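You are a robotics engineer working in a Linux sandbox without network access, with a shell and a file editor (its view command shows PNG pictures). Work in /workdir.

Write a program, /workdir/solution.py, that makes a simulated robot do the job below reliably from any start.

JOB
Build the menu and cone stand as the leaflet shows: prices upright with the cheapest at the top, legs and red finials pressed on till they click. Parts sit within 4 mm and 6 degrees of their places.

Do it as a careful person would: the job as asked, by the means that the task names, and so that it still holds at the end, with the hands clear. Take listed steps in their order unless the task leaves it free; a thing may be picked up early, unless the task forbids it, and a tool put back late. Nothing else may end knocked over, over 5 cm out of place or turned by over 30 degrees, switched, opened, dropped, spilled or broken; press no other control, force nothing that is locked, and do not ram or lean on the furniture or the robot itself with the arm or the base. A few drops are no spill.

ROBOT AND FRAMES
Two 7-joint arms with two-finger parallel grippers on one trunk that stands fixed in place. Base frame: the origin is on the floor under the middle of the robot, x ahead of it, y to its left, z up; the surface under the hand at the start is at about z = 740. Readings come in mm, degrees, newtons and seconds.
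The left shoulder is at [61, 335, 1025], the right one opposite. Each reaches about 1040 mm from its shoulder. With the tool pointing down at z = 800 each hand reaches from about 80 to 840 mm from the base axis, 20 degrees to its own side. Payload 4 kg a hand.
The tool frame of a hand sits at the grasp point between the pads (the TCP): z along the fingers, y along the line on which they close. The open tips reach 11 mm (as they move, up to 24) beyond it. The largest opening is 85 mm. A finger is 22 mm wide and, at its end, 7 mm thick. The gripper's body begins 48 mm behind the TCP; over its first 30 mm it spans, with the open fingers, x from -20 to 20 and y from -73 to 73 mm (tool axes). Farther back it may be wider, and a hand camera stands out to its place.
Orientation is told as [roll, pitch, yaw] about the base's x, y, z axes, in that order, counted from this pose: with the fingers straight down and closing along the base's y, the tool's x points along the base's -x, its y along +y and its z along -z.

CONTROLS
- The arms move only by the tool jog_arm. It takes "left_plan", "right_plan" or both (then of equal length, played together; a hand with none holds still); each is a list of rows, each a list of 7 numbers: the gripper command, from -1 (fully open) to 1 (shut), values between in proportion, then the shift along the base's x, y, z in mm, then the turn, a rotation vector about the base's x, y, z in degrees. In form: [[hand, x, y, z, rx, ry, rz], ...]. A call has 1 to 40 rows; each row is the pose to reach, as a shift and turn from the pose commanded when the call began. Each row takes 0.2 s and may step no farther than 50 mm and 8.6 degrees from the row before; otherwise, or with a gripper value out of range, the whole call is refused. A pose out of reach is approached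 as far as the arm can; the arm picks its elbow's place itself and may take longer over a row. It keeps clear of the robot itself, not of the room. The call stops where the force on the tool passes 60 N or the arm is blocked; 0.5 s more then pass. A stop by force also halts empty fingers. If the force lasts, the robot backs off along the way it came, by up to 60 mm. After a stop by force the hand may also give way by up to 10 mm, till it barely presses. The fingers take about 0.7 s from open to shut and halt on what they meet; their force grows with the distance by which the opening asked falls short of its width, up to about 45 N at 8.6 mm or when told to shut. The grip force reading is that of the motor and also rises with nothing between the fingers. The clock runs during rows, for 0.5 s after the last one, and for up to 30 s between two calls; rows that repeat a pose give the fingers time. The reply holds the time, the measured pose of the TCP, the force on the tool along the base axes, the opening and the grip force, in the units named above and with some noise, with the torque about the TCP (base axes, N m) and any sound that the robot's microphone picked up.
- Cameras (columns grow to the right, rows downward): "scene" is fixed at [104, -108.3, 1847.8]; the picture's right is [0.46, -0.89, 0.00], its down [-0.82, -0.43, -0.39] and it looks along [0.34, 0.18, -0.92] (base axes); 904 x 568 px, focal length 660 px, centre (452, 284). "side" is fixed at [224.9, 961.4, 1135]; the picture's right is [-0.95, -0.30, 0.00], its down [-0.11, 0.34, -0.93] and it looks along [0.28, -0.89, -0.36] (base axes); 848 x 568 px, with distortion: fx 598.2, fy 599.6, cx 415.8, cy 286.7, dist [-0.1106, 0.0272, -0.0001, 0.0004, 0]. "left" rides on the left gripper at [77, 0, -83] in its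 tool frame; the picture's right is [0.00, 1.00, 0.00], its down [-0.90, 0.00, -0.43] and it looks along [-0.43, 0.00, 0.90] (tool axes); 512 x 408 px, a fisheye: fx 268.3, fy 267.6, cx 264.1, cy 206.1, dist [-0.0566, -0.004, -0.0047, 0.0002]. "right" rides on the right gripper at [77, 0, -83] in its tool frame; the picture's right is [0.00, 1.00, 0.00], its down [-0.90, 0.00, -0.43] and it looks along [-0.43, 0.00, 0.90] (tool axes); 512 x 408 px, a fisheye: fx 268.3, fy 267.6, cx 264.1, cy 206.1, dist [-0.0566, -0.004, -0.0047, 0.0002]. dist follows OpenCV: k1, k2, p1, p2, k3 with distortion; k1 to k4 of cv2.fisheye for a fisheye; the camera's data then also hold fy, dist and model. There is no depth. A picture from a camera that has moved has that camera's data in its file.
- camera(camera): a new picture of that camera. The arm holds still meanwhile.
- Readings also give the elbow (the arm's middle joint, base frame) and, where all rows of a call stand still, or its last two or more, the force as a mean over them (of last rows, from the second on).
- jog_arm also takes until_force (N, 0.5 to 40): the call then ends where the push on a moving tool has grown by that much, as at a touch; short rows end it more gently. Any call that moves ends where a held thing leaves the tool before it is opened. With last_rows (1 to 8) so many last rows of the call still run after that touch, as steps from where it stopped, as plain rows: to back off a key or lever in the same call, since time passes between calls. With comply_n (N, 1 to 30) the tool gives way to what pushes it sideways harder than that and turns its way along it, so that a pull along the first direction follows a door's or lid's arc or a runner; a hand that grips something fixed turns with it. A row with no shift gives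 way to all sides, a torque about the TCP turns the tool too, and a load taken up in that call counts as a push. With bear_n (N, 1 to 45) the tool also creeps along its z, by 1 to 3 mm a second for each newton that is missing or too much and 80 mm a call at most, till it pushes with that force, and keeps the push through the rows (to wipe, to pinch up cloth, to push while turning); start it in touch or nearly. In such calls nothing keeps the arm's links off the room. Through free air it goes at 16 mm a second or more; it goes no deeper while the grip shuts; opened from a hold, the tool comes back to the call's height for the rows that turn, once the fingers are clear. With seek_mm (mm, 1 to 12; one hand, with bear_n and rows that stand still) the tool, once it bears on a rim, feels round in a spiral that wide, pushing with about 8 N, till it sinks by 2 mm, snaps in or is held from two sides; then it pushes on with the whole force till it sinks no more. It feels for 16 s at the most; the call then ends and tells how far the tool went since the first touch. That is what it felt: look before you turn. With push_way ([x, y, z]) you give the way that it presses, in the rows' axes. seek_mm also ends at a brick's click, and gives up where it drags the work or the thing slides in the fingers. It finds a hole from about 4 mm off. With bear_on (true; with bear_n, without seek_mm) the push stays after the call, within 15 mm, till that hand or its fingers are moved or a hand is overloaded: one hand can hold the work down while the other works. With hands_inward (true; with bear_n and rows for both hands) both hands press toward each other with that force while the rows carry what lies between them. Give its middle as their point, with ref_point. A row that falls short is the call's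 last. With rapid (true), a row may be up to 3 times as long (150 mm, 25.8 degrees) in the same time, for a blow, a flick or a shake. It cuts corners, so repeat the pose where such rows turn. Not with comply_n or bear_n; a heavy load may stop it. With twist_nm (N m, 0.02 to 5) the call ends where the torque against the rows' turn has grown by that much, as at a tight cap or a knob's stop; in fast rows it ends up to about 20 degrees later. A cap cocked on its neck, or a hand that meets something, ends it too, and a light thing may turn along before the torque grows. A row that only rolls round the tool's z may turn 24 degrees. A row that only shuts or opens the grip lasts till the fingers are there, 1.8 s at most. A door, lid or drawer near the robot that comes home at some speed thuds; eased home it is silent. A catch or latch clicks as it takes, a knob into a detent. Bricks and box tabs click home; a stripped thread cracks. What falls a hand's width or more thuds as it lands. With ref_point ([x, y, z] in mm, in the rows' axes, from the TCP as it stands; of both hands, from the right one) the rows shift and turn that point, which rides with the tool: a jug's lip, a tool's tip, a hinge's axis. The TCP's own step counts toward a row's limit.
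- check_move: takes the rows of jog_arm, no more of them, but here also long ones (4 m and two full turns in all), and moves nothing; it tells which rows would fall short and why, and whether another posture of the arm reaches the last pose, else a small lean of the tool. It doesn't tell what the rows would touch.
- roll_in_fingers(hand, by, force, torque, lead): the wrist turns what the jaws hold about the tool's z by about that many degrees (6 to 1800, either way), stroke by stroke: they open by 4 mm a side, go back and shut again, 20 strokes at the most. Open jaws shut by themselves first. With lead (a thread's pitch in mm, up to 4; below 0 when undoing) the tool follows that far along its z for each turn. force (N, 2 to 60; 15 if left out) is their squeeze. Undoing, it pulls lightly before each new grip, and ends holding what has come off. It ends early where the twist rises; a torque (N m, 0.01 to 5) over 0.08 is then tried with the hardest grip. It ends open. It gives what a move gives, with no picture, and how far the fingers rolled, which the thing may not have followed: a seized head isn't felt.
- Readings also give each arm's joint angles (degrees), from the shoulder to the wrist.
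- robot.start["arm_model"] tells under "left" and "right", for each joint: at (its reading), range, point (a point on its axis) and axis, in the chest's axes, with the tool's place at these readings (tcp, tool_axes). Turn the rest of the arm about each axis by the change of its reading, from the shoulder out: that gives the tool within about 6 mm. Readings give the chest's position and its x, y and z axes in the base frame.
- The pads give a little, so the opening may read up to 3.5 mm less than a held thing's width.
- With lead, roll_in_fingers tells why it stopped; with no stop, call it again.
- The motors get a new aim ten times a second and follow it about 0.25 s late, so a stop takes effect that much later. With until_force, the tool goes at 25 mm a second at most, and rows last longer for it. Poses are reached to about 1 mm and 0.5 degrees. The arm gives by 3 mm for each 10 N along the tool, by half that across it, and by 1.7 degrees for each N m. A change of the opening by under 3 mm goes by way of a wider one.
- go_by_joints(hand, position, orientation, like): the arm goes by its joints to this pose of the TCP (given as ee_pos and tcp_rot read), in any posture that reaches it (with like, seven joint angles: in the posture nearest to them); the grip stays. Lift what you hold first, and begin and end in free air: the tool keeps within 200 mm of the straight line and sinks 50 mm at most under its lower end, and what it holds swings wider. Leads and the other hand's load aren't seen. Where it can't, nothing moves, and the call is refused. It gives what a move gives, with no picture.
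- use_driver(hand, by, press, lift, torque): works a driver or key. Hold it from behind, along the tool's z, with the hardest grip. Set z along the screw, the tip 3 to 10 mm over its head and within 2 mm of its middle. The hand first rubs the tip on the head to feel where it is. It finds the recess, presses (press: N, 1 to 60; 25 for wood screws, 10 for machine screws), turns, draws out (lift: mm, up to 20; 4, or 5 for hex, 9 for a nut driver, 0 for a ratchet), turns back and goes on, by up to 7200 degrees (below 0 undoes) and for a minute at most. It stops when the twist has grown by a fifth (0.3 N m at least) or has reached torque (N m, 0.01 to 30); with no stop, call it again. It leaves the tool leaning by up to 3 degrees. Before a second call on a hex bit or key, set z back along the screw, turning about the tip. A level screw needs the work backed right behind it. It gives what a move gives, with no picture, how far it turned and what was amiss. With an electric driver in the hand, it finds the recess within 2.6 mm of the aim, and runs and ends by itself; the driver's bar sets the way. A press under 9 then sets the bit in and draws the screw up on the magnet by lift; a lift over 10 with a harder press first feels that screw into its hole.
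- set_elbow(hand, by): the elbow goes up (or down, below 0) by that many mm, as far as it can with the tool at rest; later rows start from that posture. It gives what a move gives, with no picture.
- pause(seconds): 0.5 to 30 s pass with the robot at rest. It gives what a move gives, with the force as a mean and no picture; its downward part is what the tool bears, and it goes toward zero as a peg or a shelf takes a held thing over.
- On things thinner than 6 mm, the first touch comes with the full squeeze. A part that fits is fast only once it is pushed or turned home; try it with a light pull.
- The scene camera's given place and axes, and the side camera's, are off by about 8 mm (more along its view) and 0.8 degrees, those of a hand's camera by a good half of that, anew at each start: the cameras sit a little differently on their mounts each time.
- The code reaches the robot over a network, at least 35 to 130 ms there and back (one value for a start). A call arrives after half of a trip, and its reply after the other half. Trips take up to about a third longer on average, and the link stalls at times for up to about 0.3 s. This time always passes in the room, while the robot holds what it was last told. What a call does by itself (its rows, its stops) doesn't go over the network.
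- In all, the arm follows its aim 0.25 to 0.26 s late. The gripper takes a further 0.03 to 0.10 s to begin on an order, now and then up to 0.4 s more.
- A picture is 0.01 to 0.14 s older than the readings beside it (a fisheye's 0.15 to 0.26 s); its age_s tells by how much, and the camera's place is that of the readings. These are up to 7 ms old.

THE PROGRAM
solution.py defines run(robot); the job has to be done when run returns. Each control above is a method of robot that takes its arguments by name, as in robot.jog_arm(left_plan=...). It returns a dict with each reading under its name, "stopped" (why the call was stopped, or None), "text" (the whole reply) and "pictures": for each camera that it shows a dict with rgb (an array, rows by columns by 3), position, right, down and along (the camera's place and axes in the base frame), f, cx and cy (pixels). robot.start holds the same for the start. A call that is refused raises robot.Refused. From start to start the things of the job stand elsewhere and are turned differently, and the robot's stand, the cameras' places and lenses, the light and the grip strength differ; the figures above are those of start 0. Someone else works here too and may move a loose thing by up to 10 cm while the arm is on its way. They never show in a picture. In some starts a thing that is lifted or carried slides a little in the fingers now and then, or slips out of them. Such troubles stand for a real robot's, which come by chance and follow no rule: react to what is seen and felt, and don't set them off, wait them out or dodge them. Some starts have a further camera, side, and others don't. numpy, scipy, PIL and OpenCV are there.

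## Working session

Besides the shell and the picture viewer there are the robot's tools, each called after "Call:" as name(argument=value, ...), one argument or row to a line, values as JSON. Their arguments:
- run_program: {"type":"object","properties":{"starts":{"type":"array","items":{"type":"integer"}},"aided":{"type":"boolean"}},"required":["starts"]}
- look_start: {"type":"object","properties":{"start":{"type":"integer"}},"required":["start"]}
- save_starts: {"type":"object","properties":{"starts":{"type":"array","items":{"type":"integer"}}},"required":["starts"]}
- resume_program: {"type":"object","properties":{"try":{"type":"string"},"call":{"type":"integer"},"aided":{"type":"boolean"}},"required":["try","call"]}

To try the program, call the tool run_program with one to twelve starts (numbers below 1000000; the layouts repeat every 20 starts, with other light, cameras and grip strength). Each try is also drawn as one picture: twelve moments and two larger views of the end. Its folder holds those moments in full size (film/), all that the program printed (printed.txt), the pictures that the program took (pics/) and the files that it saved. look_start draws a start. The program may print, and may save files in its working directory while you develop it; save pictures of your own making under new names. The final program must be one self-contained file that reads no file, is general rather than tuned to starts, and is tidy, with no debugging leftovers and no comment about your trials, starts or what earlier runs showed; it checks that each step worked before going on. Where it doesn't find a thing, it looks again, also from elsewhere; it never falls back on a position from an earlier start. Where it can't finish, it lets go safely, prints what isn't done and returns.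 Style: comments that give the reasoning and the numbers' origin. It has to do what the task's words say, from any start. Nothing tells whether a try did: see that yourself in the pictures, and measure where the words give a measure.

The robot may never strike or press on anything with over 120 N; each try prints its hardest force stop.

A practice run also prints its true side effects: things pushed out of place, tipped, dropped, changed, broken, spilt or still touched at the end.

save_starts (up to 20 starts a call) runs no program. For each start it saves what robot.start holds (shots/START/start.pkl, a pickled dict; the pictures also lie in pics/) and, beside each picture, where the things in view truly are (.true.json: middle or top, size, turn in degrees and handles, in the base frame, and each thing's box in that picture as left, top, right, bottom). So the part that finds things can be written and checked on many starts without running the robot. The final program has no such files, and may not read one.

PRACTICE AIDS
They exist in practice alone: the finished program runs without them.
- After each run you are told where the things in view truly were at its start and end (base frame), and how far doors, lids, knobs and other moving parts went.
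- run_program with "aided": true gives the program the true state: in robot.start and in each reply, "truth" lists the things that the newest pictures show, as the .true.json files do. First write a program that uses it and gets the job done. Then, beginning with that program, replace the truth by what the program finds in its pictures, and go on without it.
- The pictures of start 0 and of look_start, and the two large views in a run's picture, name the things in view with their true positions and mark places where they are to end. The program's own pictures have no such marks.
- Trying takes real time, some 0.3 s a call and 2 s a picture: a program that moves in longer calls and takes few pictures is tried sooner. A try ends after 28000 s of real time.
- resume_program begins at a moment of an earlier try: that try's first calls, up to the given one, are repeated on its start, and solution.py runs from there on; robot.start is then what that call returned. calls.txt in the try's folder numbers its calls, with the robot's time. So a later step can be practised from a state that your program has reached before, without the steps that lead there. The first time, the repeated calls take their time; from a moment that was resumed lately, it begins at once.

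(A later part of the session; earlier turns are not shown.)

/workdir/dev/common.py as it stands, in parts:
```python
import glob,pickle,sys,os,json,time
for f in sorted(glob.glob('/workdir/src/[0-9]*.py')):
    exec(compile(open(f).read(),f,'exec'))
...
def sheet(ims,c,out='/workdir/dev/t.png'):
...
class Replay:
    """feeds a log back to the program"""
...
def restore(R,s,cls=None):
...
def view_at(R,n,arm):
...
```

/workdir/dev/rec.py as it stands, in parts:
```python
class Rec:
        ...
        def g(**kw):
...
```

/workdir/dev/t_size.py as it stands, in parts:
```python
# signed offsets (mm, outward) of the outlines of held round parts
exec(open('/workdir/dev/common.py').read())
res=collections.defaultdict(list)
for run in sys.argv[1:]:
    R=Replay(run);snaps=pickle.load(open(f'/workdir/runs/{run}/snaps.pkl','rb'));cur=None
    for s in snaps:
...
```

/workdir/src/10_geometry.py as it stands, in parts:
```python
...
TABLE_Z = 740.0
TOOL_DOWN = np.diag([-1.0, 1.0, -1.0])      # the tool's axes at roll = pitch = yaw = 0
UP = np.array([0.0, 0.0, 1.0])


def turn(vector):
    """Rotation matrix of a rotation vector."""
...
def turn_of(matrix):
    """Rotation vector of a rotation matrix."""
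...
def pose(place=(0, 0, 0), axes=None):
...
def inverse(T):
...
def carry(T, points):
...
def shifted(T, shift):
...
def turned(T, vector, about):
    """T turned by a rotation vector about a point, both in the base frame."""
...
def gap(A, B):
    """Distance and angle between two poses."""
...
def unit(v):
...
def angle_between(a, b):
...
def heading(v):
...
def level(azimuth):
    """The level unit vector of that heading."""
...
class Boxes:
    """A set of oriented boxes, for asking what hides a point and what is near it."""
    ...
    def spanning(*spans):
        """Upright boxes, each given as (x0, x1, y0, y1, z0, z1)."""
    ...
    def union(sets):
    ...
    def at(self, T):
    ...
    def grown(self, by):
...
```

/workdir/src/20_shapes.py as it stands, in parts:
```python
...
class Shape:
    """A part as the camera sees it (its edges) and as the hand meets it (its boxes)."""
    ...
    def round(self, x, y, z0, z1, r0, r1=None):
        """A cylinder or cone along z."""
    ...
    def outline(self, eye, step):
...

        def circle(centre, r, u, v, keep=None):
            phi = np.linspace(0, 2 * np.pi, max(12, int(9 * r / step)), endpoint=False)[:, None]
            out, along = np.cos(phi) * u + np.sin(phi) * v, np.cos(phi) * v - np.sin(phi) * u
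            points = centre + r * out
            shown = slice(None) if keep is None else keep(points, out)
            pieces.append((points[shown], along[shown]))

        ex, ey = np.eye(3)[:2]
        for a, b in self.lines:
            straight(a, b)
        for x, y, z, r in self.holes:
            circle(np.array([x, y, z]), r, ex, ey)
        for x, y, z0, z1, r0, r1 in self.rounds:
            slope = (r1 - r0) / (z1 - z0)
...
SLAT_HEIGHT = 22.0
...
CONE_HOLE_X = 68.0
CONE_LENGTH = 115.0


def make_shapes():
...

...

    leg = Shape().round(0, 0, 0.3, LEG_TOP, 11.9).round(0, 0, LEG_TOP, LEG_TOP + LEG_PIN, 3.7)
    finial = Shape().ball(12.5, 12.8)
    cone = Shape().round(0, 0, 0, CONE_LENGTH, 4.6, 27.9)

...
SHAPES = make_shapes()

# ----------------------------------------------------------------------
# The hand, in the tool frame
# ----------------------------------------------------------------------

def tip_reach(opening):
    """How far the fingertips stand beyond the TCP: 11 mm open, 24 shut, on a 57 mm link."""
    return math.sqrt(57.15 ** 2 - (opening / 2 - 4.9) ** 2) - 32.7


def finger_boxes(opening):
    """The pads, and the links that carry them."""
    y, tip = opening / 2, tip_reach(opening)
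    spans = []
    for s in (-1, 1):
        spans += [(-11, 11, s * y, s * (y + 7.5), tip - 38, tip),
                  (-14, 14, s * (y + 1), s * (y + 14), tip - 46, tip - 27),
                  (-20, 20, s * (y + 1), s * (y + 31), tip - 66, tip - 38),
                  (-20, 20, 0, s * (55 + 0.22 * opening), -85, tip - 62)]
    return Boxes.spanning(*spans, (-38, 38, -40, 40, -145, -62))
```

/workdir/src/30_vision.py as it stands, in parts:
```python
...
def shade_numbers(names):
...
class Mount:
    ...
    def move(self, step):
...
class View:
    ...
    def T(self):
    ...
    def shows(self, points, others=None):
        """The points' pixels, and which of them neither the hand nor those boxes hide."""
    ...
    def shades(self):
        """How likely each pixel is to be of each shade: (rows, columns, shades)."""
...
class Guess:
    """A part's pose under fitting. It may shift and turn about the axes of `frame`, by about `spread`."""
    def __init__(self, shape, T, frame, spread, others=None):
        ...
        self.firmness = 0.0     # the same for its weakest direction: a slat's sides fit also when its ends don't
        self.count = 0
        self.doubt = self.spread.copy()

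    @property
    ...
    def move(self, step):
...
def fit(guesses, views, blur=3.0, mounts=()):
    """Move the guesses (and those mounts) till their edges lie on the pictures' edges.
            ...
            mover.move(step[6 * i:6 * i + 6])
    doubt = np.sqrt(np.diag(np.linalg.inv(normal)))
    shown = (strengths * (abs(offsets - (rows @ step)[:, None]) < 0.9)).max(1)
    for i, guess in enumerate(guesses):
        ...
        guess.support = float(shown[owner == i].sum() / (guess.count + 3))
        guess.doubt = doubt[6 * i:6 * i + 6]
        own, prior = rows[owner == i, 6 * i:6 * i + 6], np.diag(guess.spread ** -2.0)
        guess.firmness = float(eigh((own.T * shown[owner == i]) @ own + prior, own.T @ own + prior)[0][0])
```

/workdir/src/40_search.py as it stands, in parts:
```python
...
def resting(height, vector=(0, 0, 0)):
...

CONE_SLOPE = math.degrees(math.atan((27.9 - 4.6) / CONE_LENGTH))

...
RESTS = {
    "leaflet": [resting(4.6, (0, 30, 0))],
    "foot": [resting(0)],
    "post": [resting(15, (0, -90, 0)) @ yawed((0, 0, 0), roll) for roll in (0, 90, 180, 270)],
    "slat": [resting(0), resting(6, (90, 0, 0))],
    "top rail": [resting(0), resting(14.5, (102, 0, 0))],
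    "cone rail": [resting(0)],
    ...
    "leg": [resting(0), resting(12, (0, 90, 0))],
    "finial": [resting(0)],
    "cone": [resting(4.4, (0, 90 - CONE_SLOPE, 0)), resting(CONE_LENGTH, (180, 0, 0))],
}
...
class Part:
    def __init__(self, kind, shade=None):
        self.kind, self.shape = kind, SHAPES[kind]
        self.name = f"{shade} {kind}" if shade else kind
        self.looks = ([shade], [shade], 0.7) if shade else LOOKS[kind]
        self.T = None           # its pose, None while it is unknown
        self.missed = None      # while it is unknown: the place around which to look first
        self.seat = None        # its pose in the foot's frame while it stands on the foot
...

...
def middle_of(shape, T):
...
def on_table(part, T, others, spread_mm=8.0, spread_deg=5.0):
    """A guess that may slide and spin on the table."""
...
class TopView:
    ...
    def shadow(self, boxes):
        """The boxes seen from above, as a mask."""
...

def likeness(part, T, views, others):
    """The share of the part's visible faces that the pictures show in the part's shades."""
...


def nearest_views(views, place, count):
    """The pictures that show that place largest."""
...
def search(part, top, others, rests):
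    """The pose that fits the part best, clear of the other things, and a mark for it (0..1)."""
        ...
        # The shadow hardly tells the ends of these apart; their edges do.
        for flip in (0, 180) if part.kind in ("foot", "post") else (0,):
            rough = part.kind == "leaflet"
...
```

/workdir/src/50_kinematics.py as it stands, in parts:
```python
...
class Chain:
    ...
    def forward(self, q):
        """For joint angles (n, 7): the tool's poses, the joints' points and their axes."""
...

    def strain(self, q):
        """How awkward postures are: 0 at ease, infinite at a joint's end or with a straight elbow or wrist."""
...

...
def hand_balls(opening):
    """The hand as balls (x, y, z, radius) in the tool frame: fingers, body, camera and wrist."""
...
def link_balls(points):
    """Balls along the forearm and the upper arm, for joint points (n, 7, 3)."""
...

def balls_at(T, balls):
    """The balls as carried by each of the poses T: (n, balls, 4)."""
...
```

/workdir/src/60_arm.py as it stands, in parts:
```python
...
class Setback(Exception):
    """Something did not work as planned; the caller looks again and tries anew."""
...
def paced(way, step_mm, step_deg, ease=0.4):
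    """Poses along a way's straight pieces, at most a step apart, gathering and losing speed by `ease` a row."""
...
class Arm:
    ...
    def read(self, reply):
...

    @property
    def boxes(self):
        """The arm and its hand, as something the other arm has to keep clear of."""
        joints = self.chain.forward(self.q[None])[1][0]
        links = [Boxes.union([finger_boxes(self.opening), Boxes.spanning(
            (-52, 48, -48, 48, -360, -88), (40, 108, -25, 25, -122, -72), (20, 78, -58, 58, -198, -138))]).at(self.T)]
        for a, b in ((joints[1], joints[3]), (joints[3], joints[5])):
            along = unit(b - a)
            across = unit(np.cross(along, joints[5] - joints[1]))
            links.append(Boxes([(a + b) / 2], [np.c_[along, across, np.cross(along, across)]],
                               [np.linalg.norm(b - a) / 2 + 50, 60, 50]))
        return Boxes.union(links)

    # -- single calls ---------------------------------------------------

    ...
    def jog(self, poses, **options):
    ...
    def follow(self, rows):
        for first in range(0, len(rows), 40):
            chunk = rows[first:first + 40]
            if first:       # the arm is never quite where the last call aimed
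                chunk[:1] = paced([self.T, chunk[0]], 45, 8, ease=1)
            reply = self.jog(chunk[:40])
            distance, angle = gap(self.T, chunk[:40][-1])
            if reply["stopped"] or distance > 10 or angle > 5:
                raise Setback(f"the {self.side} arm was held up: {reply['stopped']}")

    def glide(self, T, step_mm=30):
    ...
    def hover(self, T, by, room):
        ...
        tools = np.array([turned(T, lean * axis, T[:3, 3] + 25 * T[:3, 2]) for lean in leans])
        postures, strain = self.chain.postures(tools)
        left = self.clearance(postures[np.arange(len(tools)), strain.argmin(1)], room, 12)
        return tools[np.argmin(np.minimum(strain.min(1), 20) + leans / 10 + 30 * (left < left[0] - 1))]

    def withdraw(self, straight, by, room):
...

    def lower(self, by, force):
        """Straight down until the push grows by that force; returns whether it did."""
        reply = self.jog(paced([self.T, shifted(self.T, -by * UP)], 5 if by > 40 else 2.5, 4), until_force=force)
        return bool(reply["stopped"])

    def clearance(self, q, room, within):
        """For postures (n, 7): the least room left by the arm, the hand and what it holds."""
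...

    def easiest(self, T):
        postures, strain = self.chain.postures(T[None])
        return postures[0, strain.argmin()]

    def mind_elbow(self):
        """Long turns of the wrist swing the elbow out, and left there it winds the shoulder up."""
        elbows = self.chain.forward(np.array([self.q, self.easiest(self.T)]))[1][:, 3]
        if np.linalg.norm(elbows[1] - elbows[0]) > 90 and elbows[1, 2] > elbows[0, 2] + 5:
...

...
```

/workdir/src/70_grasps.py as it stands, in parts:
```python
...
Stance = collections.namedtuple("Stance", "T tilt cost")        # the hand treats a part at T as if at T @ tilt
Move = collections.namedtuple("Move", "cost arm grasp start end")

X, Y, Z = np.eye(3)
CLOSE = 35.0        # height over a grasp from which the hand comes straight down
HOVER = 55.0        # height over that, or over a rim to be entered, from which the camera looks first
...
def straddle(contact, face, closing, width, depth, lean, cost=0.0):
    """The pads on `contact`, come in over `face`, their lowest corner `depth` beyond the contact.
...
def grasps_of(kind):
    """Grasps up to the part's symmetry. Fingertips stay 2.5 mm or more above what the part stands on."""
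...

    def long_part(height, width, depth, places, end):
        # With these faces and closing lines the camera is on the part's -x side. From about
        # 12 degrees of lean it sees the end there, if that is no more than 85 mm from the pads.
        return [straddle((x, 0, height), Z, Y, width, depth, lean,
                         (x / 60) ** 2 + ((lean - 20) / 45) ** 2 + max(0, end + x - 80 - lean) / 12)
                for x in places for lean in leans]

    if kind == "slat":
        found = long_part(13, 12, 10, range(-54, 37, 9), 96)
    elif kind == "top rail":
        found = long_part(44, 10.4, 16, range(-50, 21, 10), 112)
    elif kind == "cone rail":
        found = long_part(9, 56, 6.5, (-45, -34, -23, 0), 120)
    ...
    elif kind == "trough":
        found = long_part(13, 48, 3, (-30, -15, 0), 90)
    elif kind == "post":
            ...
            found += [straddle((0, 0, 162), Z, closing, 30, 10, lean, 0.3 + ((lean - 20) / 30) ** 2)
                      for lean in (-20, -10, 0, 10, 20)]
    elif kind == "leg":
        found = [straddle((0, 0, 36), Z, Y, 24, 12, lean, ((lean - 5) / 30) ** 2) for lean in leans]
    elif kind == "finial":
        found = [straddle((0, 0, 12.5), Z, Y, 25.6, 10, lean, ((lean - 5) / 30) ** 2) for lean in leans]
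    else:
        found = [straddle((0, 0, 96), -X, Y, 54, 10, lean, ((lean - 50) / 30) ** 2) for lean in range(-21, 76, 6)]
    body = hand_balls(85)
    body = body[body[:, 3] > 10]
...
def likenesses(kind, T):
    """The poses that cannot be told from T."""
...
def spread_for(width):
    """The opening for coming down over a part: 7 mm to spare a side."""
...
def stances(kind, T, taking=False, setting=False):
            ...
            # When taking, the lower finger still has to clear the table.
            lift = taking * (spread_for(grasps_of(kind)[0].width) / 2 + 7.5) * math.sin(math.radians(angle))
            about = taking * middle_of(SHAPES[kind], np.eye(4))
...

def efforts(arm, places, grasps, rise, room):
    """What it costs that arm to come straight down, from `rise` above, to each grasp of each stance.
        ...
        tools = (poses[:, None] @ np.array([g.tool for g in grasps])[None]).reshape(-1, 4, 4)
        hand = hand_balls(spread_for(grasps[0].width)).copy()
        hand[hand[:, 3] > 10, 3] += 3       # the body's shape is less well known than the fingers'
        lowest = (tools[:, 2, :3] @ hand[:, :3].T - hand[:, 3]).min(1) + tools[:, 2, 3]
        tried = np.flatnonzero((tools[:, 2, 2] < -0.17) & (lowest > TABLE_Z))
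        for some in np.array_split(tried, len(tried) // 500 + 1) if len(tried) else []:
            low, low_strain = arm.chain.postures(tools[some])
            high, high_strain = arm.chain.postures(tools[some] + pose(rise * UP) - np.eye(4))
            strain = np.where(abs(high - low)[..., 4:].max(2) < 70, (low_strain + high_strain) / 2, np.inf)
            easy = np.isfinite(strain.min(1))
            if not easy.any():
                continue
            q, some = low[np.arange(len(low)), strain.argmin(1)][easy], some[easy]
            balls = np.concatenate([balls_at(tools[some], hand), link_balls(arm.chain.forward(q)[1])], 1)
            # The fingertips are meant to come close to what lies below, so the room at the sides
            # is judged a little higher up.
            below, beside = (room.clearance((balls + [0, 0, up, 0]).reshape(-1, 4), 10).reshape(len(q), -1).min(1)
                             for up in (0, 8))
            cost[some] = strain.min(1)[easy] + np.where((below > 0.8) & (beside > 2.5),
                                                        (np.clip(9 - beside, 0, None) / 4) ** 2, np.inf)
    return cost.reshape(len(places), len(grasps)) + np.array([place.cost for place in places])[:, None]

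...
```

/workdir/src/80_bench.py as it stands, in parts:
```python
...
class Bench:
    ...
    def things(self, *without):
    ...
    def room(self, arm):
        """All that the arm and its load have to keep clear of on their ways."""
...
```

View /workdir/dev/t.png

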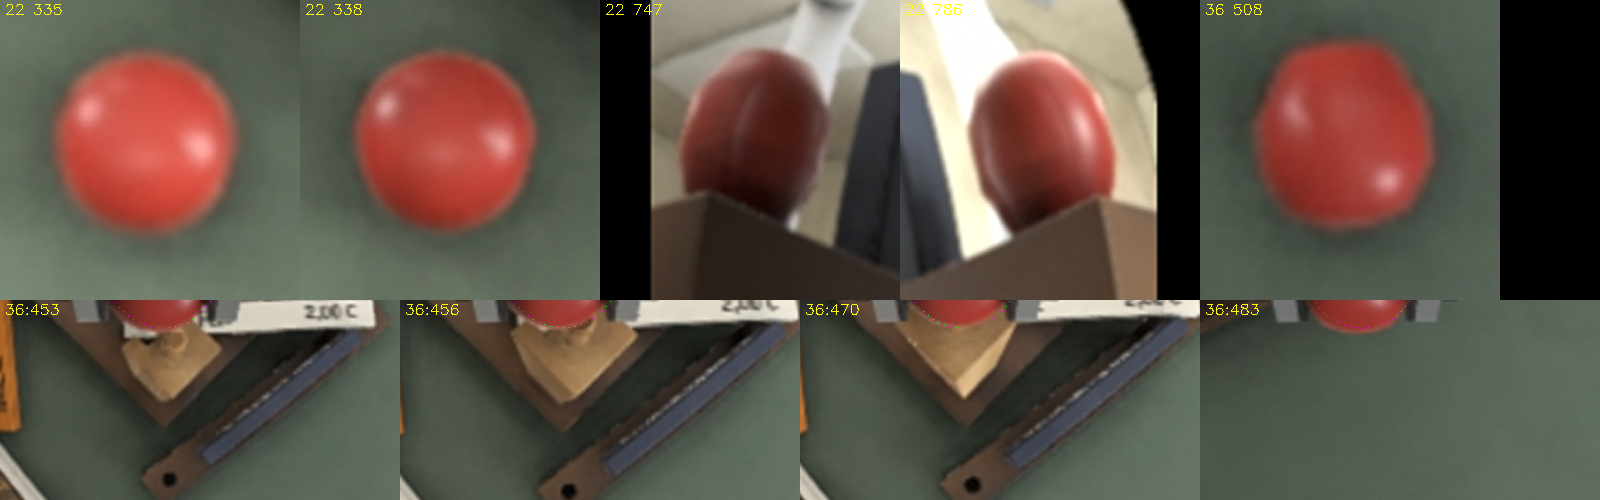

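```bash
cd /workdir; cp -r src dev/src_009; python3 - <<'E'
import re
def sub(f,a,b,n=1):
    p='/workdir/src/'+f;s=open(p).read();assert s.count(a)>=1,(f,a);assert n==0 or s.count(a)==n,(f,a,s.count(a));open(p,'w').write(s.replace(a,b))
sub('20_shapes.py','cone = Shape().round(0, 0, 0, CONE_LENGTH, 4.6, 27.9)','cone = Shape().round(0, 0, 0, CONE_LENGTH, *CONE_RADII)')
sub('20_shapes.py','CONE_LENGTH = 115.0\n','CONE_LENGTH = 115.0\nCONE_RADII = 5.0, 28.0\n')
sub('20_shapes.py','LEG_TOP, 11.9)','LEG_TOP, 12)')
sub('20_shapes.py','''    return Boxes.spanning(*spans, (-38, 38, -40, 40, -145, -62))
''','''    return Boxes.spanning(*spans, (-38, 38, -40, 40, -145, -62))


def hand_boxes(opening):
    """The fingers, the body with the wrist behind it, the camera and the wrist's housing."""
    return Boxes.union([finger_boxes(opening), Boxes.spanning(
        (-52, 48, -48, 48, -360, -88), (40, 108, -25, 25, -122, -72), (20, 78, -58, 58, -198, -138))])
''')
sub('30_vision.py','''    @property
    def sure(self):
        """A right fit is firm by 0.6 or more, one that has caught on the wrong edges by under 0.45."""
        return self.firmness > 0.48 and self.support > 0.45 and self.doubt[:3].max() < 2
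''','''    @property
    def sure(self):
        """A right fit is firm by 0.32 or more even in dim light, one caught on wrong edges by under 0.25."""
        return self.firmness > 0.28

    @property
    def evidence(self):
        """Edges shown less edges missed. Unlike their share, this doesn't favour a side with few edges."""
        return self.count * (self.support - 0.35)
''')
sub('30_vision.py','''        self.count = 0
        self.doubt = self.spread.copy()
''','''        self.count = 0
''')
sub('30_vision.py','''    doubt = np.sqrt(np.diag(np.linalg.inv(normal)))
''','')
sub('30_vision.py','''        guess.doubt = doubt[6 * i:6 * i + 6]
''','')
sub('30_vision.py','''        guess.firmness = float(eigh((own.T * shown[owner == i]) @ own + prior, own.T @ own + prior)[0][0])
''','''        if guess.count:
            guess.firmness = float(eigh((own.T * shown[owner == i]) @ own + prior, own.T @ own + prior)[0][0])
''')

# ---- arm
sub('60_arm.py','''    @property
    def boxes(self):
        """The arm and its hand, as something the other arm has to keep clear of."""
        joints = self.chain.forward(self.q[None])[1][0]
        links = [Boxes.union([finger_boxes(self.opening), Boxes.spanning(
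            (-52, 48, -48, 48, -360, -88), (40, 108, -25, 25, -122, -72), (20, 78, -58, 58, -198, -138))]).at(self.T)]
        for a, b in ((joints[1], joints[3]), (joints[3], joints[5])):
            along = unit(b - a)
            across = unit(np.cross(along, joints[5] - joints[1]))
            links.append(Boxes([(a + b) / 2], [np.c_[along, across, np.cross(along, across)]],
                               [np.linalg.norm(b - a) / 2 + 50, 60, 50]))
        return Boxes.union(links)
''','''    @property
    def boxes(self):
        """The arm and its hand, as something the other arm has to keep clear of."""
        return Boxes.union([hand_boxes(self.opening).at(self.T), link_boxes(self.chain.forward(self.q[None])[1][0])])
''')
sub('50_kinematics.py','''def balls_at(T, balls):''','''def link_boxes(joints):
    """Boxes around the upper arm and the forearm, for joint points (7, 3)."""
    links = []
    for a, b in ((joints[1], joints[3]), (joints[3], joints[5])):
        along = unit(b - a)
        across = unit(np.cross(along, joints[5] - joints[1]))
        links.append(Boxes([(a + b) / 2], [np.c_[along, across, np.cross(along, across)]],
                           [np.linalg.norm(b - a) / 2 + 50, 60, 50]))
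    return Boxes.union(links)


def balls_at(T, balls):''')
sub('50_kinematics.py','''    def strain(self, q):''','''    def easiest(self, T):
        """For tool poses (n, 4, 4): the posture of least strain, and that strain."""
        postures, strain = self.postures(T)
        return postures[np.arange(len(T)), strain.argmin(1)], strain.min(1)

    def strain(self, q):''')
sub('60_arm.py','''        postures, strain = self.chain.postures(tools)
        left = self.clearance(postures[np.arange(len(tools)), strain.argmin(1)], room, 12)
        return tools[np.argmin(np.minimum(strain.min(1), 20) + leans / 10 + 30 * (left < left[0] - 1))]
''','''        q, strain = self.chain.easiest(tools)
        left = self.clearance(q, room, 12)
        return tools[np.argmin(np.minimum(strain, 20) + leans / 10 + 30 * (left < left[0] - 1))]
''')
sub('60_arm.py','''    def easiest(self, T):
        postures, strain = self.chain.postures(T[None])
        return postures[0, strain.argmin()]

''','')
sub('60_arm.py','np.array([self.q, self.easiest(self.T)])','np.r_[[self.q], self.chain.easiest(self.T[None])[0]]')
sub('60_arm.py','''        postures, strain = self.chain.postures(tools)
        q = postures[np.arange(len(tools)), strain.argmin(1)]
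        cost = strain.min(1) + abs(q - self.q).max(1) / 150
''','''        q, strain = self.chain.easiest(tools)
        cost = strain + abs(q - self.q).max(1) / 150
''')
sub('60_arm.py','''        for first in range(0, len(rows), 40):
            chunk = rows[first:first + 40]
            if first:       # the arm is never quite where the last call aimed
                chunk[:1] = paced([self.T, chunk[0]], 45, 8, ease=1)
            reply = self.jog(chunk[:40])
            distance, angle = gap(self.T, chunk[:40][-1])
            if reply["stopped"] or distance > 10 or angle > 5:
                raise Setback(f"the {self.side} arm was held up: {reply['stopped']}")
''','''        while rows:
            chunk, rows = rows[:40], rows[40:]
            reply = self.jog(chunk)
            if not reply["stopped"] and 6 < gap(self.T, chunk[-1])[0] < 20:
                # After a push the robot may still have counted from a pose that it never reached.
                reply = self.jog(paced([self.T, chunk[-1]], 20, 4))
            distance, angle = gap(self.T, chunk[-1])
            if reply["stopped"] or distance > 10 or angle > 5:
                raise Setback(f"the {self.side} arm was held up: {reply['stopped']}")
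            if rows:        # the arm is never quite where the last call aimed
                rows[:1] = paced([self.T, rows[0]], 45, 8, ease=1)
''')
sub('60_arm.py','''    def lower(self, by, force):
        """Straight down until the push grows by that force; returns whether it did."""
        reply = self.jog(paced([self.T, shifted(self.T, -by * UP)], 5 if by > 40 else 2.5, 4), until_force=force)
        return bool(reply["stopped"])
''','''    def feel(self, shift, force):
        """Slowly by that shift until the push grows by that force; returns whether it did."""
        rows = paced([self.T, shifted(self.T, shift)], 5 if np.linalg.norm(shift) > 40 else 2.5, 4)
        return bool(self.jog(rows[:40], until_force=force)["stopped"])

    def lower(self, by, force):
        return self.feel(-by * UP, force)
''')

# ---- grasps
sub('70_grasps.py','''    def long_part(height, width, depth, places, end):
        # With these faces and closing lines the camera is on the part's -x side. From about
        # 12 degrees of lean it sees the end there, if that is no more than 85 mm from the pads.
        return [straddle((x, 0, height), Z, Y, width, depth, lean,
                         (x / 60) ** 2 + ((lean - 20) / 45) ** 2 + max(0, end + x - 80 - lean) / 12)
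                for x in places for lean in leans]

    if kind == "slat":
        found = long_part(13, 12, 10, range(-54, 37, 9), 96)
    elif kind == "top rail":
        found = long_part(44, 10.4, 16, range(-50, 21, 10), 112)
''','''    def long_part(height, width, depth, places, end, faces=(Z,), leans=leans):
        # With these closing lines the camera is on the part's -x side. From about 12 degrees
        # of lean it sees the end there, if that is no more than 85 mm from the pads.
        return [straddle((x, 0, height), face, np.cross(face, X), width, depth, lean,
                         (x / 60) ** 2 + ((lean - 20) / 45) ** 2 + max(0, end + x - 80 - lean) / 12)
                for face in faces for x in places for lean in leans]

    # The grasps over other faces than the top are for parts that have fallen.
    slight = (-16, 0, 16)
    if kind == "slat":
        found = long_part(13, 12, 10, range(-54, 37, 9), 96)
        found += long_part(11, SLAT_HEIGHT, 3.5, (-70, -50, -30), 96, (Y, -Y), slight)
        found += long_part(9, 12, 10, (-70, -50, -30), 96, (-Z,), slight)
    elif kind == "top rail":
        found = long_part(44, 10.4, 16, range(-50, 21, 10), 112)
        found += long_part(28, 56, 12, (-60, -45, -30), 112, (Y, -Y), slight)
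''')
sub('70_grasps.py','found = long_part(13, 48, 3, (-30, -15, 0), 90)','found = long_part(13, 48, 6, (-30, -15, 0), 90)')
sub('70_grasps.py','''                      for lean in (-20, -10, 0, 10, 20)]
''','''                      for lean in (-20, -10, 0, 10, 20)]
            found += [straddle((0, 0, 75), face, closing, 30, 12.5, lean, 2) for lean in slight]
''')
sub('70_grasps.py','''((lean - 5) / 30) ** 2) for lean in leans]
    elif kind == "finial":
        found = [straddle((0, 0, 12.5), Z, Y, 25.6, 10, lean, ((lean - 5) / 30) ** 2) for lean in leans]
''','''((lean - 5) / 30) ** 2) for lean in leans]
        found += [straddle((0, 0, 30), -X, Y, 24, 9.5, lean, 1.5) for lean in range(-16, 65, 16)]
    elif kind == "finial":
        found = [straddle((0, 0, 12.5), Z, Y, 25.6, 10, lean, ((lean - 5) / 30) ** 2) for lean in leans]
        found += [straddle((0, 0, 12.5), turn(-lean * Y) @ Z, Y, 25.6, 5, 0, 1.5) for lean in range(40, 330, 14)]
''')
sub('70_grasps.py','''        hand = hand_balls(spread_for(grasps[0].width)).copy()
        hand[hand[:, 3] > 10, 3] += 3       # the body's shape is less well known than the fingers'
        lowest = (tools[:, 2, :3] @ hand[:, :3].T - hand[:, 3]).min(1) + tools[:, 2, 3]
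        tried = np.flatnonzero((tools[:, 2, 2] < -0.17) & (lowest > TABLE_Z))
        for some in np.array_split(tried, len(tried) // 500 + 1) if len(tried) else []:
            low, low_strain = arm.chain.postures(tools[some])
            high, high_strain = arm.chain.postures(tools[some] + pose(rise * UP) - np.eye(4))
            strain = np.where(abs(high - low)[..., 4:].max(2) < 70, (low_strain + high_strain) / 2, np.inf)
            easy = np.isfinite(strain.min(1))
            if not easy.any():
                continue
            q, some = low[np.arange(len(low)), strain.argmin(1)][easy], some[easy]
            balls = np.concatenate([balls_at(tools[some], hand), link_balls(arm.chain.forward(q)[1])], 1)
            # The fingertips are meant to come close to what lies below, so the room at the sides
            # is judged a little higher up.
            below, beside = (room.clearance((balls + [0, 0, up, 0]).reshape(-1, 4), 10).reshape(len(q), -1).min(1)
                             for up in (0, 8))
            cost[some] = strain.min(1)[easy] + np.where((below > 0.8) & (beside > 2.5),
                                                        (np.clip(9 - beside, 0, None) / 4) ** 2, np.inf)
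''','''        widths = np.tile([g.width for g in grasps], len(places))
        for width in set(widths):
            hand = hand_balls(spread_for(width)).copy()
            hand[hand[:, 3] > 10, 3] += 3       # the body's shape is less well known than the fingers'
            lowest = (tools[:, 2, :3] @ hand[:, :3].T - hand[:, 3]).min(1) + tools[:, 2, 3]
            tried = np.flatnonzero((widths == width) & (tools[:, 2, 2] < -0.17) & (lowest > TABLE_Z))
            for first in range(0, len(tried), 500):
                some = tried[first:first + 500]
                cost[some] = descents(arm.chain, tools[some], hand, rise, room)
''')
sub('70_grasps.py','''def efforts(arm, places, grasps, rise, room):''','''def descents(chain, tools, hand, rise, room):
    """What it costs to come straight down to each tool pose: the joints' strain, and the want of room."""
    low, low_strain = chain.postures(tools)
    high, high_strain = chain.postures(tools + pose(rise * UP) - np.eye(4))
    strain = np.where(abs(high - low)[..., 4:].max(2) < 70, (low_strain + high_strain) / 2, np.inf)
    cost = strain.min(1)
    easy = np.isfinite(cost)
    if easy.any():
        q = low[np.arange(len(low)), strain.argmin(1)][easy]
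        balls = np.concatenate([balls_at(tools[easy], hand), link_balls(chain.forward(q)[1])], 1)
        # The fingertips are meant to come close to what lies below, so the room at the sides
        # is judged a little higher up.
        below, beside = (room.clearance((balls + [0, 0, up, 0]).reshape(-1, 4), 10).reshape(len(q), -1).min(1)
                         for up in (0, 8))
        cost[easy] += np.where((below > 0.8) & (beside > 2.5), (np.clip(9 - beside, 0, None) / 4) ** 2, np.inf)
    return cost


def efforts(arm, places, grasps, rise, room):''')
sub('70_grasps.py','''            lift = taking * (spread_for(grasps_of(kind)[0].width) / 2 + 7.5) * math.sin(math.radians(angle))''',
'''            lift = taking * (spread_for(grasps_of(kind)[0].width) / 2 + 7.5) * math.sin(math.radians(angle))''')
s=open('/workdir/src/70_grasps.py').read()
s+='''

def backed(tool, by):
    """The tool drawn back along its own length."""
    return tool @ pose(-by * Z)


def meetings(giver, taker, kind, starts, room, dice):
    """Ways to take a fallen part with one hand and pass it to the other, which gets it by its top.

    No single grasp can right a long part that has rolled over: one finger would end up under it.
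    """
    grasps = grasps_of(kind)
    taking = efforts(giver, starts, grasps, CLOSE, room)
    firsts = [Move(taking[:, i].min() + grasps[i].cost, giver, grasps[i], starts[taking[:, i].argmin()], None)
              for i in np.flatnonzero(np.isfinite(taking.min(0)))]
    seconds = [grasp._replace(tool=like @ grasp.tool) for like in likenesses(kind, np.eye(4))
               for grasp in grasps if grasp.tool[2, 2] < -0.85]
    spread = spread_for(seconds[0].width)
    coming = balls_at(np.array([backed(grasp.tool, by) for grasp in seconds for by in (0, 25, 50)]), hand_balls(spread))
    # Somewhere before the chest, above the stand, and turned any way.
    airs = np.array([pose(place, turn(vector)) for place, vector in zip(
        dice.uniform((380, -200, 1020), (620, 200, 1200), (600, 3)),
        turn_of(Rotation.from_quat(dice.normal(size=(600, 4))).as_matrix()))])

    def reaching(arm, tool):
        """For each pose in the air: the strain of coming up to the part, and the joints' points there."""
        q, strain = arm.chain.easiest(airs @ tool)
        strain = strain + arm.chain.easiest(airs @ backed(tool, CLOSE + HOVER))[1] + 1 + (airs @ tool)[:, 2, 2]
        joints = arm.chain.forward(q)[1]
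        balls = np.concatenate([balls_at(airs @ backed(tool, 30), hand_balls(85)[::3]), link_balls(joints)], 1)
        free = room.clearance(balls.reshape(-1, 4), 60).reshape(len(airs), -1).min(1) > 55
        return np.where(free, strain, np.inf), joints

    found = []
    for first in sorted(firsts, key=lambda move: move.cost)[:6]:
        held = first.start.tilt @ first.grasp.tool
        hand = hand_boxes(spread_for(first.grasp.width)).at(first.grasp.tool)
        apart = hand.clearance(coming.reshape(-1, 4), 30).reshape(len(seconds), -1).min(1)
        costs = np.where(apart > 15, [grasp.cost for grasp in seconds] + (30 - apart) / 10, np.inf)
        giving, giver_joints = reaching(giver, first.grasp.tool)
        for i in np.argsort(costs)[:2]:
            getting, taker_joints = reaching(taker, seconds[i].tool)
            total = first.cost + costs[i] + giving + getting
            for j in np.argsort(total)[:5]:
                other = Boxes.union([link_boxes(giver_joints[j]), hand.at(airs[j])])
                if np.isfinite(total[j]) and other.clearance(link_balls(taker_joints[j][None])[0], 50).min() > 40:
                    found.append(Meeting(total[j], first, taker, seconds[i], airs[j]))
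    return found
'''
s=s.replace('''        held = first.start.tilt @ first.grasp.tool
''','')
s=s.replace('''Move = collections.namedtuple("Move", "cost arm grasp start end")
''','''Move = collections.namedtuple("Move", "cost arm grasp start end")
Meeting = collections.namedtuple("Meeting", "cost move taker grasp T")      # T: the part's pose as it changes hands
''')
s=s.replace('''[pose(place, turn(vector)) for place, vector in zip(
        dice.uniform((380, -200, 1020), (620, 200, 1200), (600, 3)),
        turn_of(Rotation.from_quat(dice.normal(size=(600, 4))).as_matrix()))])''','''list(map(pose, dice.uniform((380, -200, 1020), (620, 200, 1200), (600, 3)),
                             Rotation.from_quat(dice.normal(size=(600, 4))).as_matrix())))''')
open('/workdir/src/70_grasps.py','w').write(s)
E
grep -n "doubt\|easiest" src/*.py | cut -c1-120
```

```text
src/50_kinematics.py:75:    def easiest(self, T):
src/60_arm.py:128:        q, strain = self.chain.easiest(tools)
src/60_arm.py:234:        elbows = self.chain.forward(np.r_[[self.q], self.chain.easiest(self.T[None])[0]])[1][:, 3]
src/60_arm.py:245:        q, strain = self.chain.easiest(tools)
src/70_grasps.py:166:    """For each of many spots, about what the easiest move between it and one of those stances cost
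src/70_grasps.py:204:        q, strain = arm.chain.easiest(airs @ tool)
src/70_grasps.py:205:        strain = strain + arm.chain.easiest(airs @ backed(tool, CLOSE + HOVER))[1] + 1 + (airs @ to
src/80_bench.py:125:            note("unsure", guess.change, guess.firmness, guess.support, guess.doubt)  # dev
src/90_job.py:59:        """First moves of the easiest pairs of moves, with a new grasp between them."""
src/90_job.py:75:        """The easiest errand toward one of these steps; with some whim, now and then another one."""
```

```bash
cd /workdir; python3 - <<'E'
def sub(f,a,b,n=1):
    p='/workdir/src/'+f;s=open(p).read();assert s.count(a)>=1,(f,a);assert n==0 or s.count(a)==n,(f,a,s.count(a));open(p,'w').write(s.replace(a,b))
sub('70_grasps.py','Y, 25.6, 5, 0, 1.5)','Y, 25.6, 4, 0, 1.5)')
sub('70_grasps.py','X, Y, Z = np.eye(3)\n','')
sub('10_geometry.py','UP = np.array([0.0, 0.0, 1.0])\n','X, Y, Z = np.eye(3)                         # the axes of a part or of the tool\nUP = np.array([0.0, 0.0, 1.0])\n')
sub('20_shapes.py','''        ex, ey = np.eye(3)[:2]
''','')
sub('20_shapes.py','r, ex, ey','r, X, Y',2)
sub('40_search.py','math.atan((27.9 - 4.6) / CONE_LENGTH)','math.atan((CONE_RADII[1] - CONE_RADII[0]) / CONE_LENGTH)')
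sub('40_search.py','resting(4.4, (0, 90 - CONE_SLOPE, 0))','resting(4.7, (0, 90 - CONE_SLOPE, 0))')
sub('40_search.py','resting(14.5, (102, 0, 0))','resting(15, (90, 0, 0))')
sub('40_search.py','''    "finial": [resting(0)],''','''    "finial": [resting(0), resting(10.5, (0, 81, 0))],''')
sub('40_search.py','''        self.missed = None      # while it is unknown: the place around which to look first''',
 '''        self.missed = None      # while it needs a new look: the place around which to look first''')
sub('40_search.py','''        self.kind, self.shape = kind, SHAPES[kind]
''','''        self.kind, self.shade, self.shape = kind, shade, SHAPES[kind]
''')
sub('40_search.py','''if part.kind in ("foot", "post") else (0,):''','''if part.kind in ("foot", "post", "leg") else (0,):''')
sub('40_search.py','''def likeness(part, T, views, others):''','''    def lump(self, part, taken):
        """The middle and the long axis of the largest lump of the part's shades, up to 60 mm over the table."""
        heights = np.arange(0, 61, 12)
        layers = np.array([plane[..., shade_numbers(part.looks[0])].sum(2) / 255 * (1 - cloth)
                           for plane, cloth in map(self.plane, heights)]) * (1 - self.shadow(taken))
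        layers = np.clip(layers - 0.55, 0, None)
        _, labels, stats, _ = cv2.connectedComponentsWithStats(np.uint8(layers.any(0)))
        sizes = stats[1:, cv2.CC_STAT_AREA] * self.CELL ** 2
        if not len(sizes) or sizes.max() < 250:
            return None
        cells = labels == 1 + sizes.argmax()
        points = np.c_[self.grid[cells], TABLE_Z + heights @ layers[:, cells] / layers[:, cells].sum(0)]
        centre = points.mean(0)
        axis = np.linalg.eigh(np.cov(points.T))[1][:, 2]
        return centre + axis * np.percentile((points - centre) @ axis, [2, 98]).mean(), axis


def likeness(part, T, views, others):''')
sub('40_search.py','''        return found


    def lump''','''        return found

    def lump''')
s=open('/workdir/src/40_search.py').read()
s+='''

# ----------------------------------------------------------------------
# Parts that have fallen or been moved
# ----------------------------------------------------------------------

def afloat(part, T, others, spread_mm, spread_deg):
    """A guess that may shift and turn every way."""
    return Guess(part.shape, T, pose(middle_of(part.shape, T)), [spread_mm] * 3 + [spread_deg] * 3, others)


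def is_shown(part, guess, views):
    """Whether the pictures show the part where it was fitted. Glare and shadow can cost it half its shades."""
    return guess.sure and likeness(part, guess.T, views, guess.others) > 0.35


def locate(part, top, others, alike, seats):
    """The pose of a part that may lie in any rest, lean on something, or have dropped into one of these seats.

    `alike` are the known things of its own shades. Returns None if the pictures don't show it.
    """
    flat = (search(part, top, others, [rest])[0] for rest in RESTS[part.kind])
    tries = [(on_table(part, T, others), 2, 1.0) for T in flat if T is not None]
    tries += [(afloat(part, T, others, 3, 3), 5, 1.0) for T in seats]
    lump = top.lump(part, alike)
    for rest, sign in itertools.product(RESTS[part.kind] if lump else (), (1, -1)):
        middle, axis = lump[0], sign * lump[1]
        T = pose(axes=turn(heading(axis) * UP) @ turn((angle_between(axis, UP) - 90) * Y)) @ rest
        # A free pose always fits a little better than a flat one, so it has to be clearly better.
        tries.append((afloat(part, shifted(T, middle - middle_of(part.shape, T)), others, 8, 6), 8, 0.8))
    best, best_mark = None, 0.0
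    for guess, blur, weight in tries:
        views = nearest_views(top.views, middle_of(part.shape, guess.T), 4)
        fit([guess], views, blur)
        mark = weight * guess.evidence * likeness(part, guess.T, views, others)
        note("  try", blur, middle_of(part.shape, guess.T), guess.T[2, :3], f"f{guess.firmness:.2f} s{guess.support:.2f} n{guess.count} m{mark:.0f}")  # dev
        if mark > best_mark and is_shown(part, guess, views):
            best, best_mark = guess.T, mark
    return best


# Both faces of a slat bear a name, of this length in mm, and a price.
LABELS = {"pink": ("JAMBON", 80, "4,50"), "brown": ("NOISETTE", 93, "4,00"), "purple": ("MYRTILLE", 94, "3,50"),
          "orange": ("MIEL", 44, "3,00"), "yellow": ("CITRON", 69, "2,50"), "white": ("SUCRE", 63, "2,00")}


def lettering(shade):
    """The ink on a slat's face, from x = -88 to 88 at 2 px a mm; a C does for the euro sign."""
    name, length, price = LABELS[shade]
    face = np.zeros((2 * int(SLAT_HEIGHT), 352), np.float32)
    for text, left, width, height in ((name, -82, length, 13.5), (price + " C", 38, 43, 12.5)):
        ink = cv2.putText(np.zeros((90, 600), np.uint8), text, (10, 60), cv2.FONT_HERSHEY_SIMPLEX, 2, 255, 7)
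        x, y, w, h = cv2.boundingRect(ink)
        face[9:9 + int(2 * height), 2 * (88 + left):2 * (88 + left + width)] = cv2.resize(
            ink[y:y + h, x:x + w], (2 * width, int(2 * height)), interpolation=cv2.INTER_AREA)
    return cv2.GaussianBlur(face, (0, 0), 1.6)


def uprightness(part, views, others):
    """How much better a slat's lettering matches the way up that its pose says than the other way."""
    face = lettering(part.shade)
    rows, columns = (np.indices(face.shape) + 0.5) / 2
    inner = abs(rows - SLAT_HEIGHT / 2) < 8.5
    total = weights = 0.0
    for view in views:
        eye = carry(inverse(part.T), view.T[:3, 3])
        side = np.sign(eye[1])
        points = carry(part.T, np.stack([side * (88 - columns), side * 6 + 0 * rows, SLAT_HEIGHT - rows], -1)[inner])
        pixels, seen = view.shows(points, others)
        if seen.mean() > 0.4:
            u, v = np.rint(pixels[seen]).astype(int).T
            light = view.tones[v, u, 0]
            ink = light if part.shade in ("brown", "purple") else -light
            upright, flipped = (np.corrcoef(ink, f[inner][seen])[0, 1] for f in (face, face[::-1, ::-1]))
            weight = seen.sum() * (eye[1] / (eye @ eye)) ** 2        # as the pixels on the letters
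            total, weights = total + weight * (upright - flipped), weights + weight
    return total / weights if weights else 0.0
'''
open('/workdir/src/40_search.py','w').write(s)
E
cat >> dev/common.py <<'E'
def note(*a):
    if os.environ.get('V'): print(*a)
E
cat > dev/t_text.py <<'E'
exec(open('/workdir/dev/common.py').read())
res=collections.defaultdict(list)
for run in sys.argv[1:]:
    R=Replay(run);snaps=pickle.load(open(f'/workdir/runs/{run}/snaps.pkl','rb'))
    b,_=restore(R,snaps[12]);views=[]
    for s in snaps[:12]:
        b2,arm=restore(R,s);arm.mount=b.arms[arm.side=='right'].mount;views.append(view_at(R,s['n'],arm))
    for p in b.parts:
        if p.kind=='slat': res[p.shade].append(uprightness(p,views,b.things(p)))
for k,v in res.items(): print(k,np.array(v))
R=Replay('009_start28');snaps=pickle.load(open(f'/workdir/runs/009_start28/snaps.pkl','rb'))
for lo,hi,sh in((162,174,'pink'),(307,320,'white')):
    views=[view_at(R,s['n'],restore(R,s)[1]) for s in snaps if lo<=s['n']<=hi]
    b,_=restore(R,[s for s in snaps if s['n']>hi][0]);p=[p for p in b.parts if p.shade==sh][0]
    print(sh,[round(uprightness(p,[v],b.things(p)),2) for v in views])
sheet([np.uint8(lettering(s))[...,None].repeat(3,2) for s in LABELS],2)
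E
export OMP_NUM_THREADS=1 OPENBLAS_NUM_THREADS=1; python3 dev/t_text.py $(ls runs | grep 009_)
```

```text
pink [0.67 0.56 0.49 0.3  0.49 0.64 0.65 0.56 0.43 0.54 0.31 0.51]
brown [0.43 0.39 0.45 0.44 0.38 0.43 0.49 0.5  0.54 0.53 0.48 0.57]
purple [0.5  0.53 0.55 0.35 0.46 0.35 0.48 0.47 0.52 0.52 0.55 0.49]
orange [0.21 0.22 0.22 0.08 0.12 0.12 0.02 0.22 0.14 0.1  0.05 0.2 ]
yellow [0.51 0.35 0.44 0.19 0.33 0.28 0.46 0.45 0.45 0.49 0.36 0.44]
white [0.29 0.13 0.26 0.31 0.2  0.16 0.33 0.21 0.26 0.22 0.28 0.28]
pink [np.float64(0.81), np.float64(0.72), np.float64(0.71)]
white [np.float64(-0.66), np.float64(-0.56), np.float64(-0.6)]
```

```bash
cd /workdir; cat > dev/t_seat.py <<'E'
exec(open('/workdir/dev/common.py').read())
rng=np.random.default_rng(0);pos=collections.defaultdict(list);neg=collections.defaultdict(list)
for run in sys.argv[1:]:
    R=Replay(run);snaps=pickle.load(open(f'/workdir/runs/{run}/snaps.pkl','rb'));prev=None;k=0;cur=None
    for s in snaps[12:]:
        b,arm=restore(R,s)
        key=None if arm.load is None else b.parts.index(arm.load)
        k=k+1 if key==cur else 1;cur=key
        if key is not None and k==2 and np.linalg.norm((arm.T[:3,3]-b.foot.T[:3,3])[:2])<200:
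            v=view_at(R,s['n'],arm);v.hand=Boxes.union([v.hand,arm.load.boxes.grown(.5)])
            for j,d in enumerate((pos,neg)):
                T=shifted(turned(b.foot.T,j*rng.normal(0,4)*UP,b.foot.T[:3,3]),j*rng.uniform(15,80)*level(rng.uniform(0,360)))
                for p in b.parts:
                    if p.seat is not None: p.T=T@p.seat
                g=on_table(b.foot,T,b.things(b.foot,arm.load),1.5,.5);fit([g],[v],3)
                d['foot'].append((g.firmness,g.support,likeness(b.foot,g.T,[v],g.others),np.linalg.norm(g.change[:2])))
        b,arm=restore(R,s)
        seated={i for i,p in enumerate(b.parts) if p.seat is not None}
        for i in seated-(prev or set()) if prev is not None else ():
            p=b.parts[i];v=view_at(R,s['n'],arm)
            if np.linalg.norm(middle_of(p.shape,p.T)-arm.T[:3,3])>260: continue
            for j,d in enumerate((pos,neg)):
                T=shifted(p.T,j*rng.uniform(10,25)*level(rng.uniform(0,360)))
                g=Guess(p.shape,T,T,[1.5,1.5,1.5,1,1,1],b.things(p));fit([g],[v],4)
                d[p.kind].append((g.firmness,g.support,likeness(p,g.T,[v],g.others),np.linalg.norm(g.change[:2])))
        prev=seated
for k in pos:
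    P,N=np.array(pos[k]),np.array(neg[k]);print(k,len(P),'min',P[:,:3].min(0),'10%',np.percentile(P[:,:3],10,axis=0),'chg',P[:,3].max().round(1),'| neg 50%',np.median(N[:,:3],0),'90%',np.percentile(N[:,:3],90,axis=0))
E
export OMP_NUM_THREADS=1 OPENBLAS_NUM_THREADS=1; python3 dev/t_seat.py 009_start{21,22,23,25,27,28,30,31,39}
```

```text
foot 183 min [0.   0.   0.53] 10% [0.43 0.47 0.73] chg 2.9 | neg 50% [0.07 0.11 0.61] 90% [0.2  0.31 0.81]
post 20 min [0.27 0.67 0.34] 10% [0.32 0.7  0.43] chg 1.6 | neg 50% [0.08 0.26 0.49] 90% [0.19 0.39 0.72]
slat 52 min [0.11 0.3  0.53] 10% [0.3 0.4 0.7] chg 2.1 | neg 50% [0.32 0.6  0.51] 90% [0.47 0.87 0.94]
top rail 9 min [0.45 0.57 0.75] 10% [0.45 0.58 0.85] chg 2.3 | neg 50% [0.12 0.34 0.82] 90% [0.18 0.57 0.85]
leg 14 min [0.28 0.62 0.59] 10% [0.38 0.65 0.63] chg 1.3 | neg 50% [0.08 0.12 0.37] 90% [0.13 0.21 0.55]
cone rail 9 min [0.13 0.48 0.57] 10% [0.61 0.76 0.57] chg 2.9 | neg 50% [0.05 0.16 0.5 ] 90% [0.08 0.44 0.63]
cone 25 min [0.38 0.57 0.14] 10% [0.61 0.69 0.29] chg 3.4 | neg 50% [0.09 0.21 0.39] 90% [0.47 0.6  0.61]
finial 7 min [0.68 0.72 0.95] 10% [0.81 0.79 0.95] chg 1.1 | neg 50% [0.07 0.09 0.28] 90% [0.1  0.11 0.45]
trough 8 min [0.94 0.92 0.6 ] 10% [0.94 0.92 0.68] chg 3.0 | neg 50% [0.09 0.41 0.67] 90% [0.19 0.64 0.73]
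```

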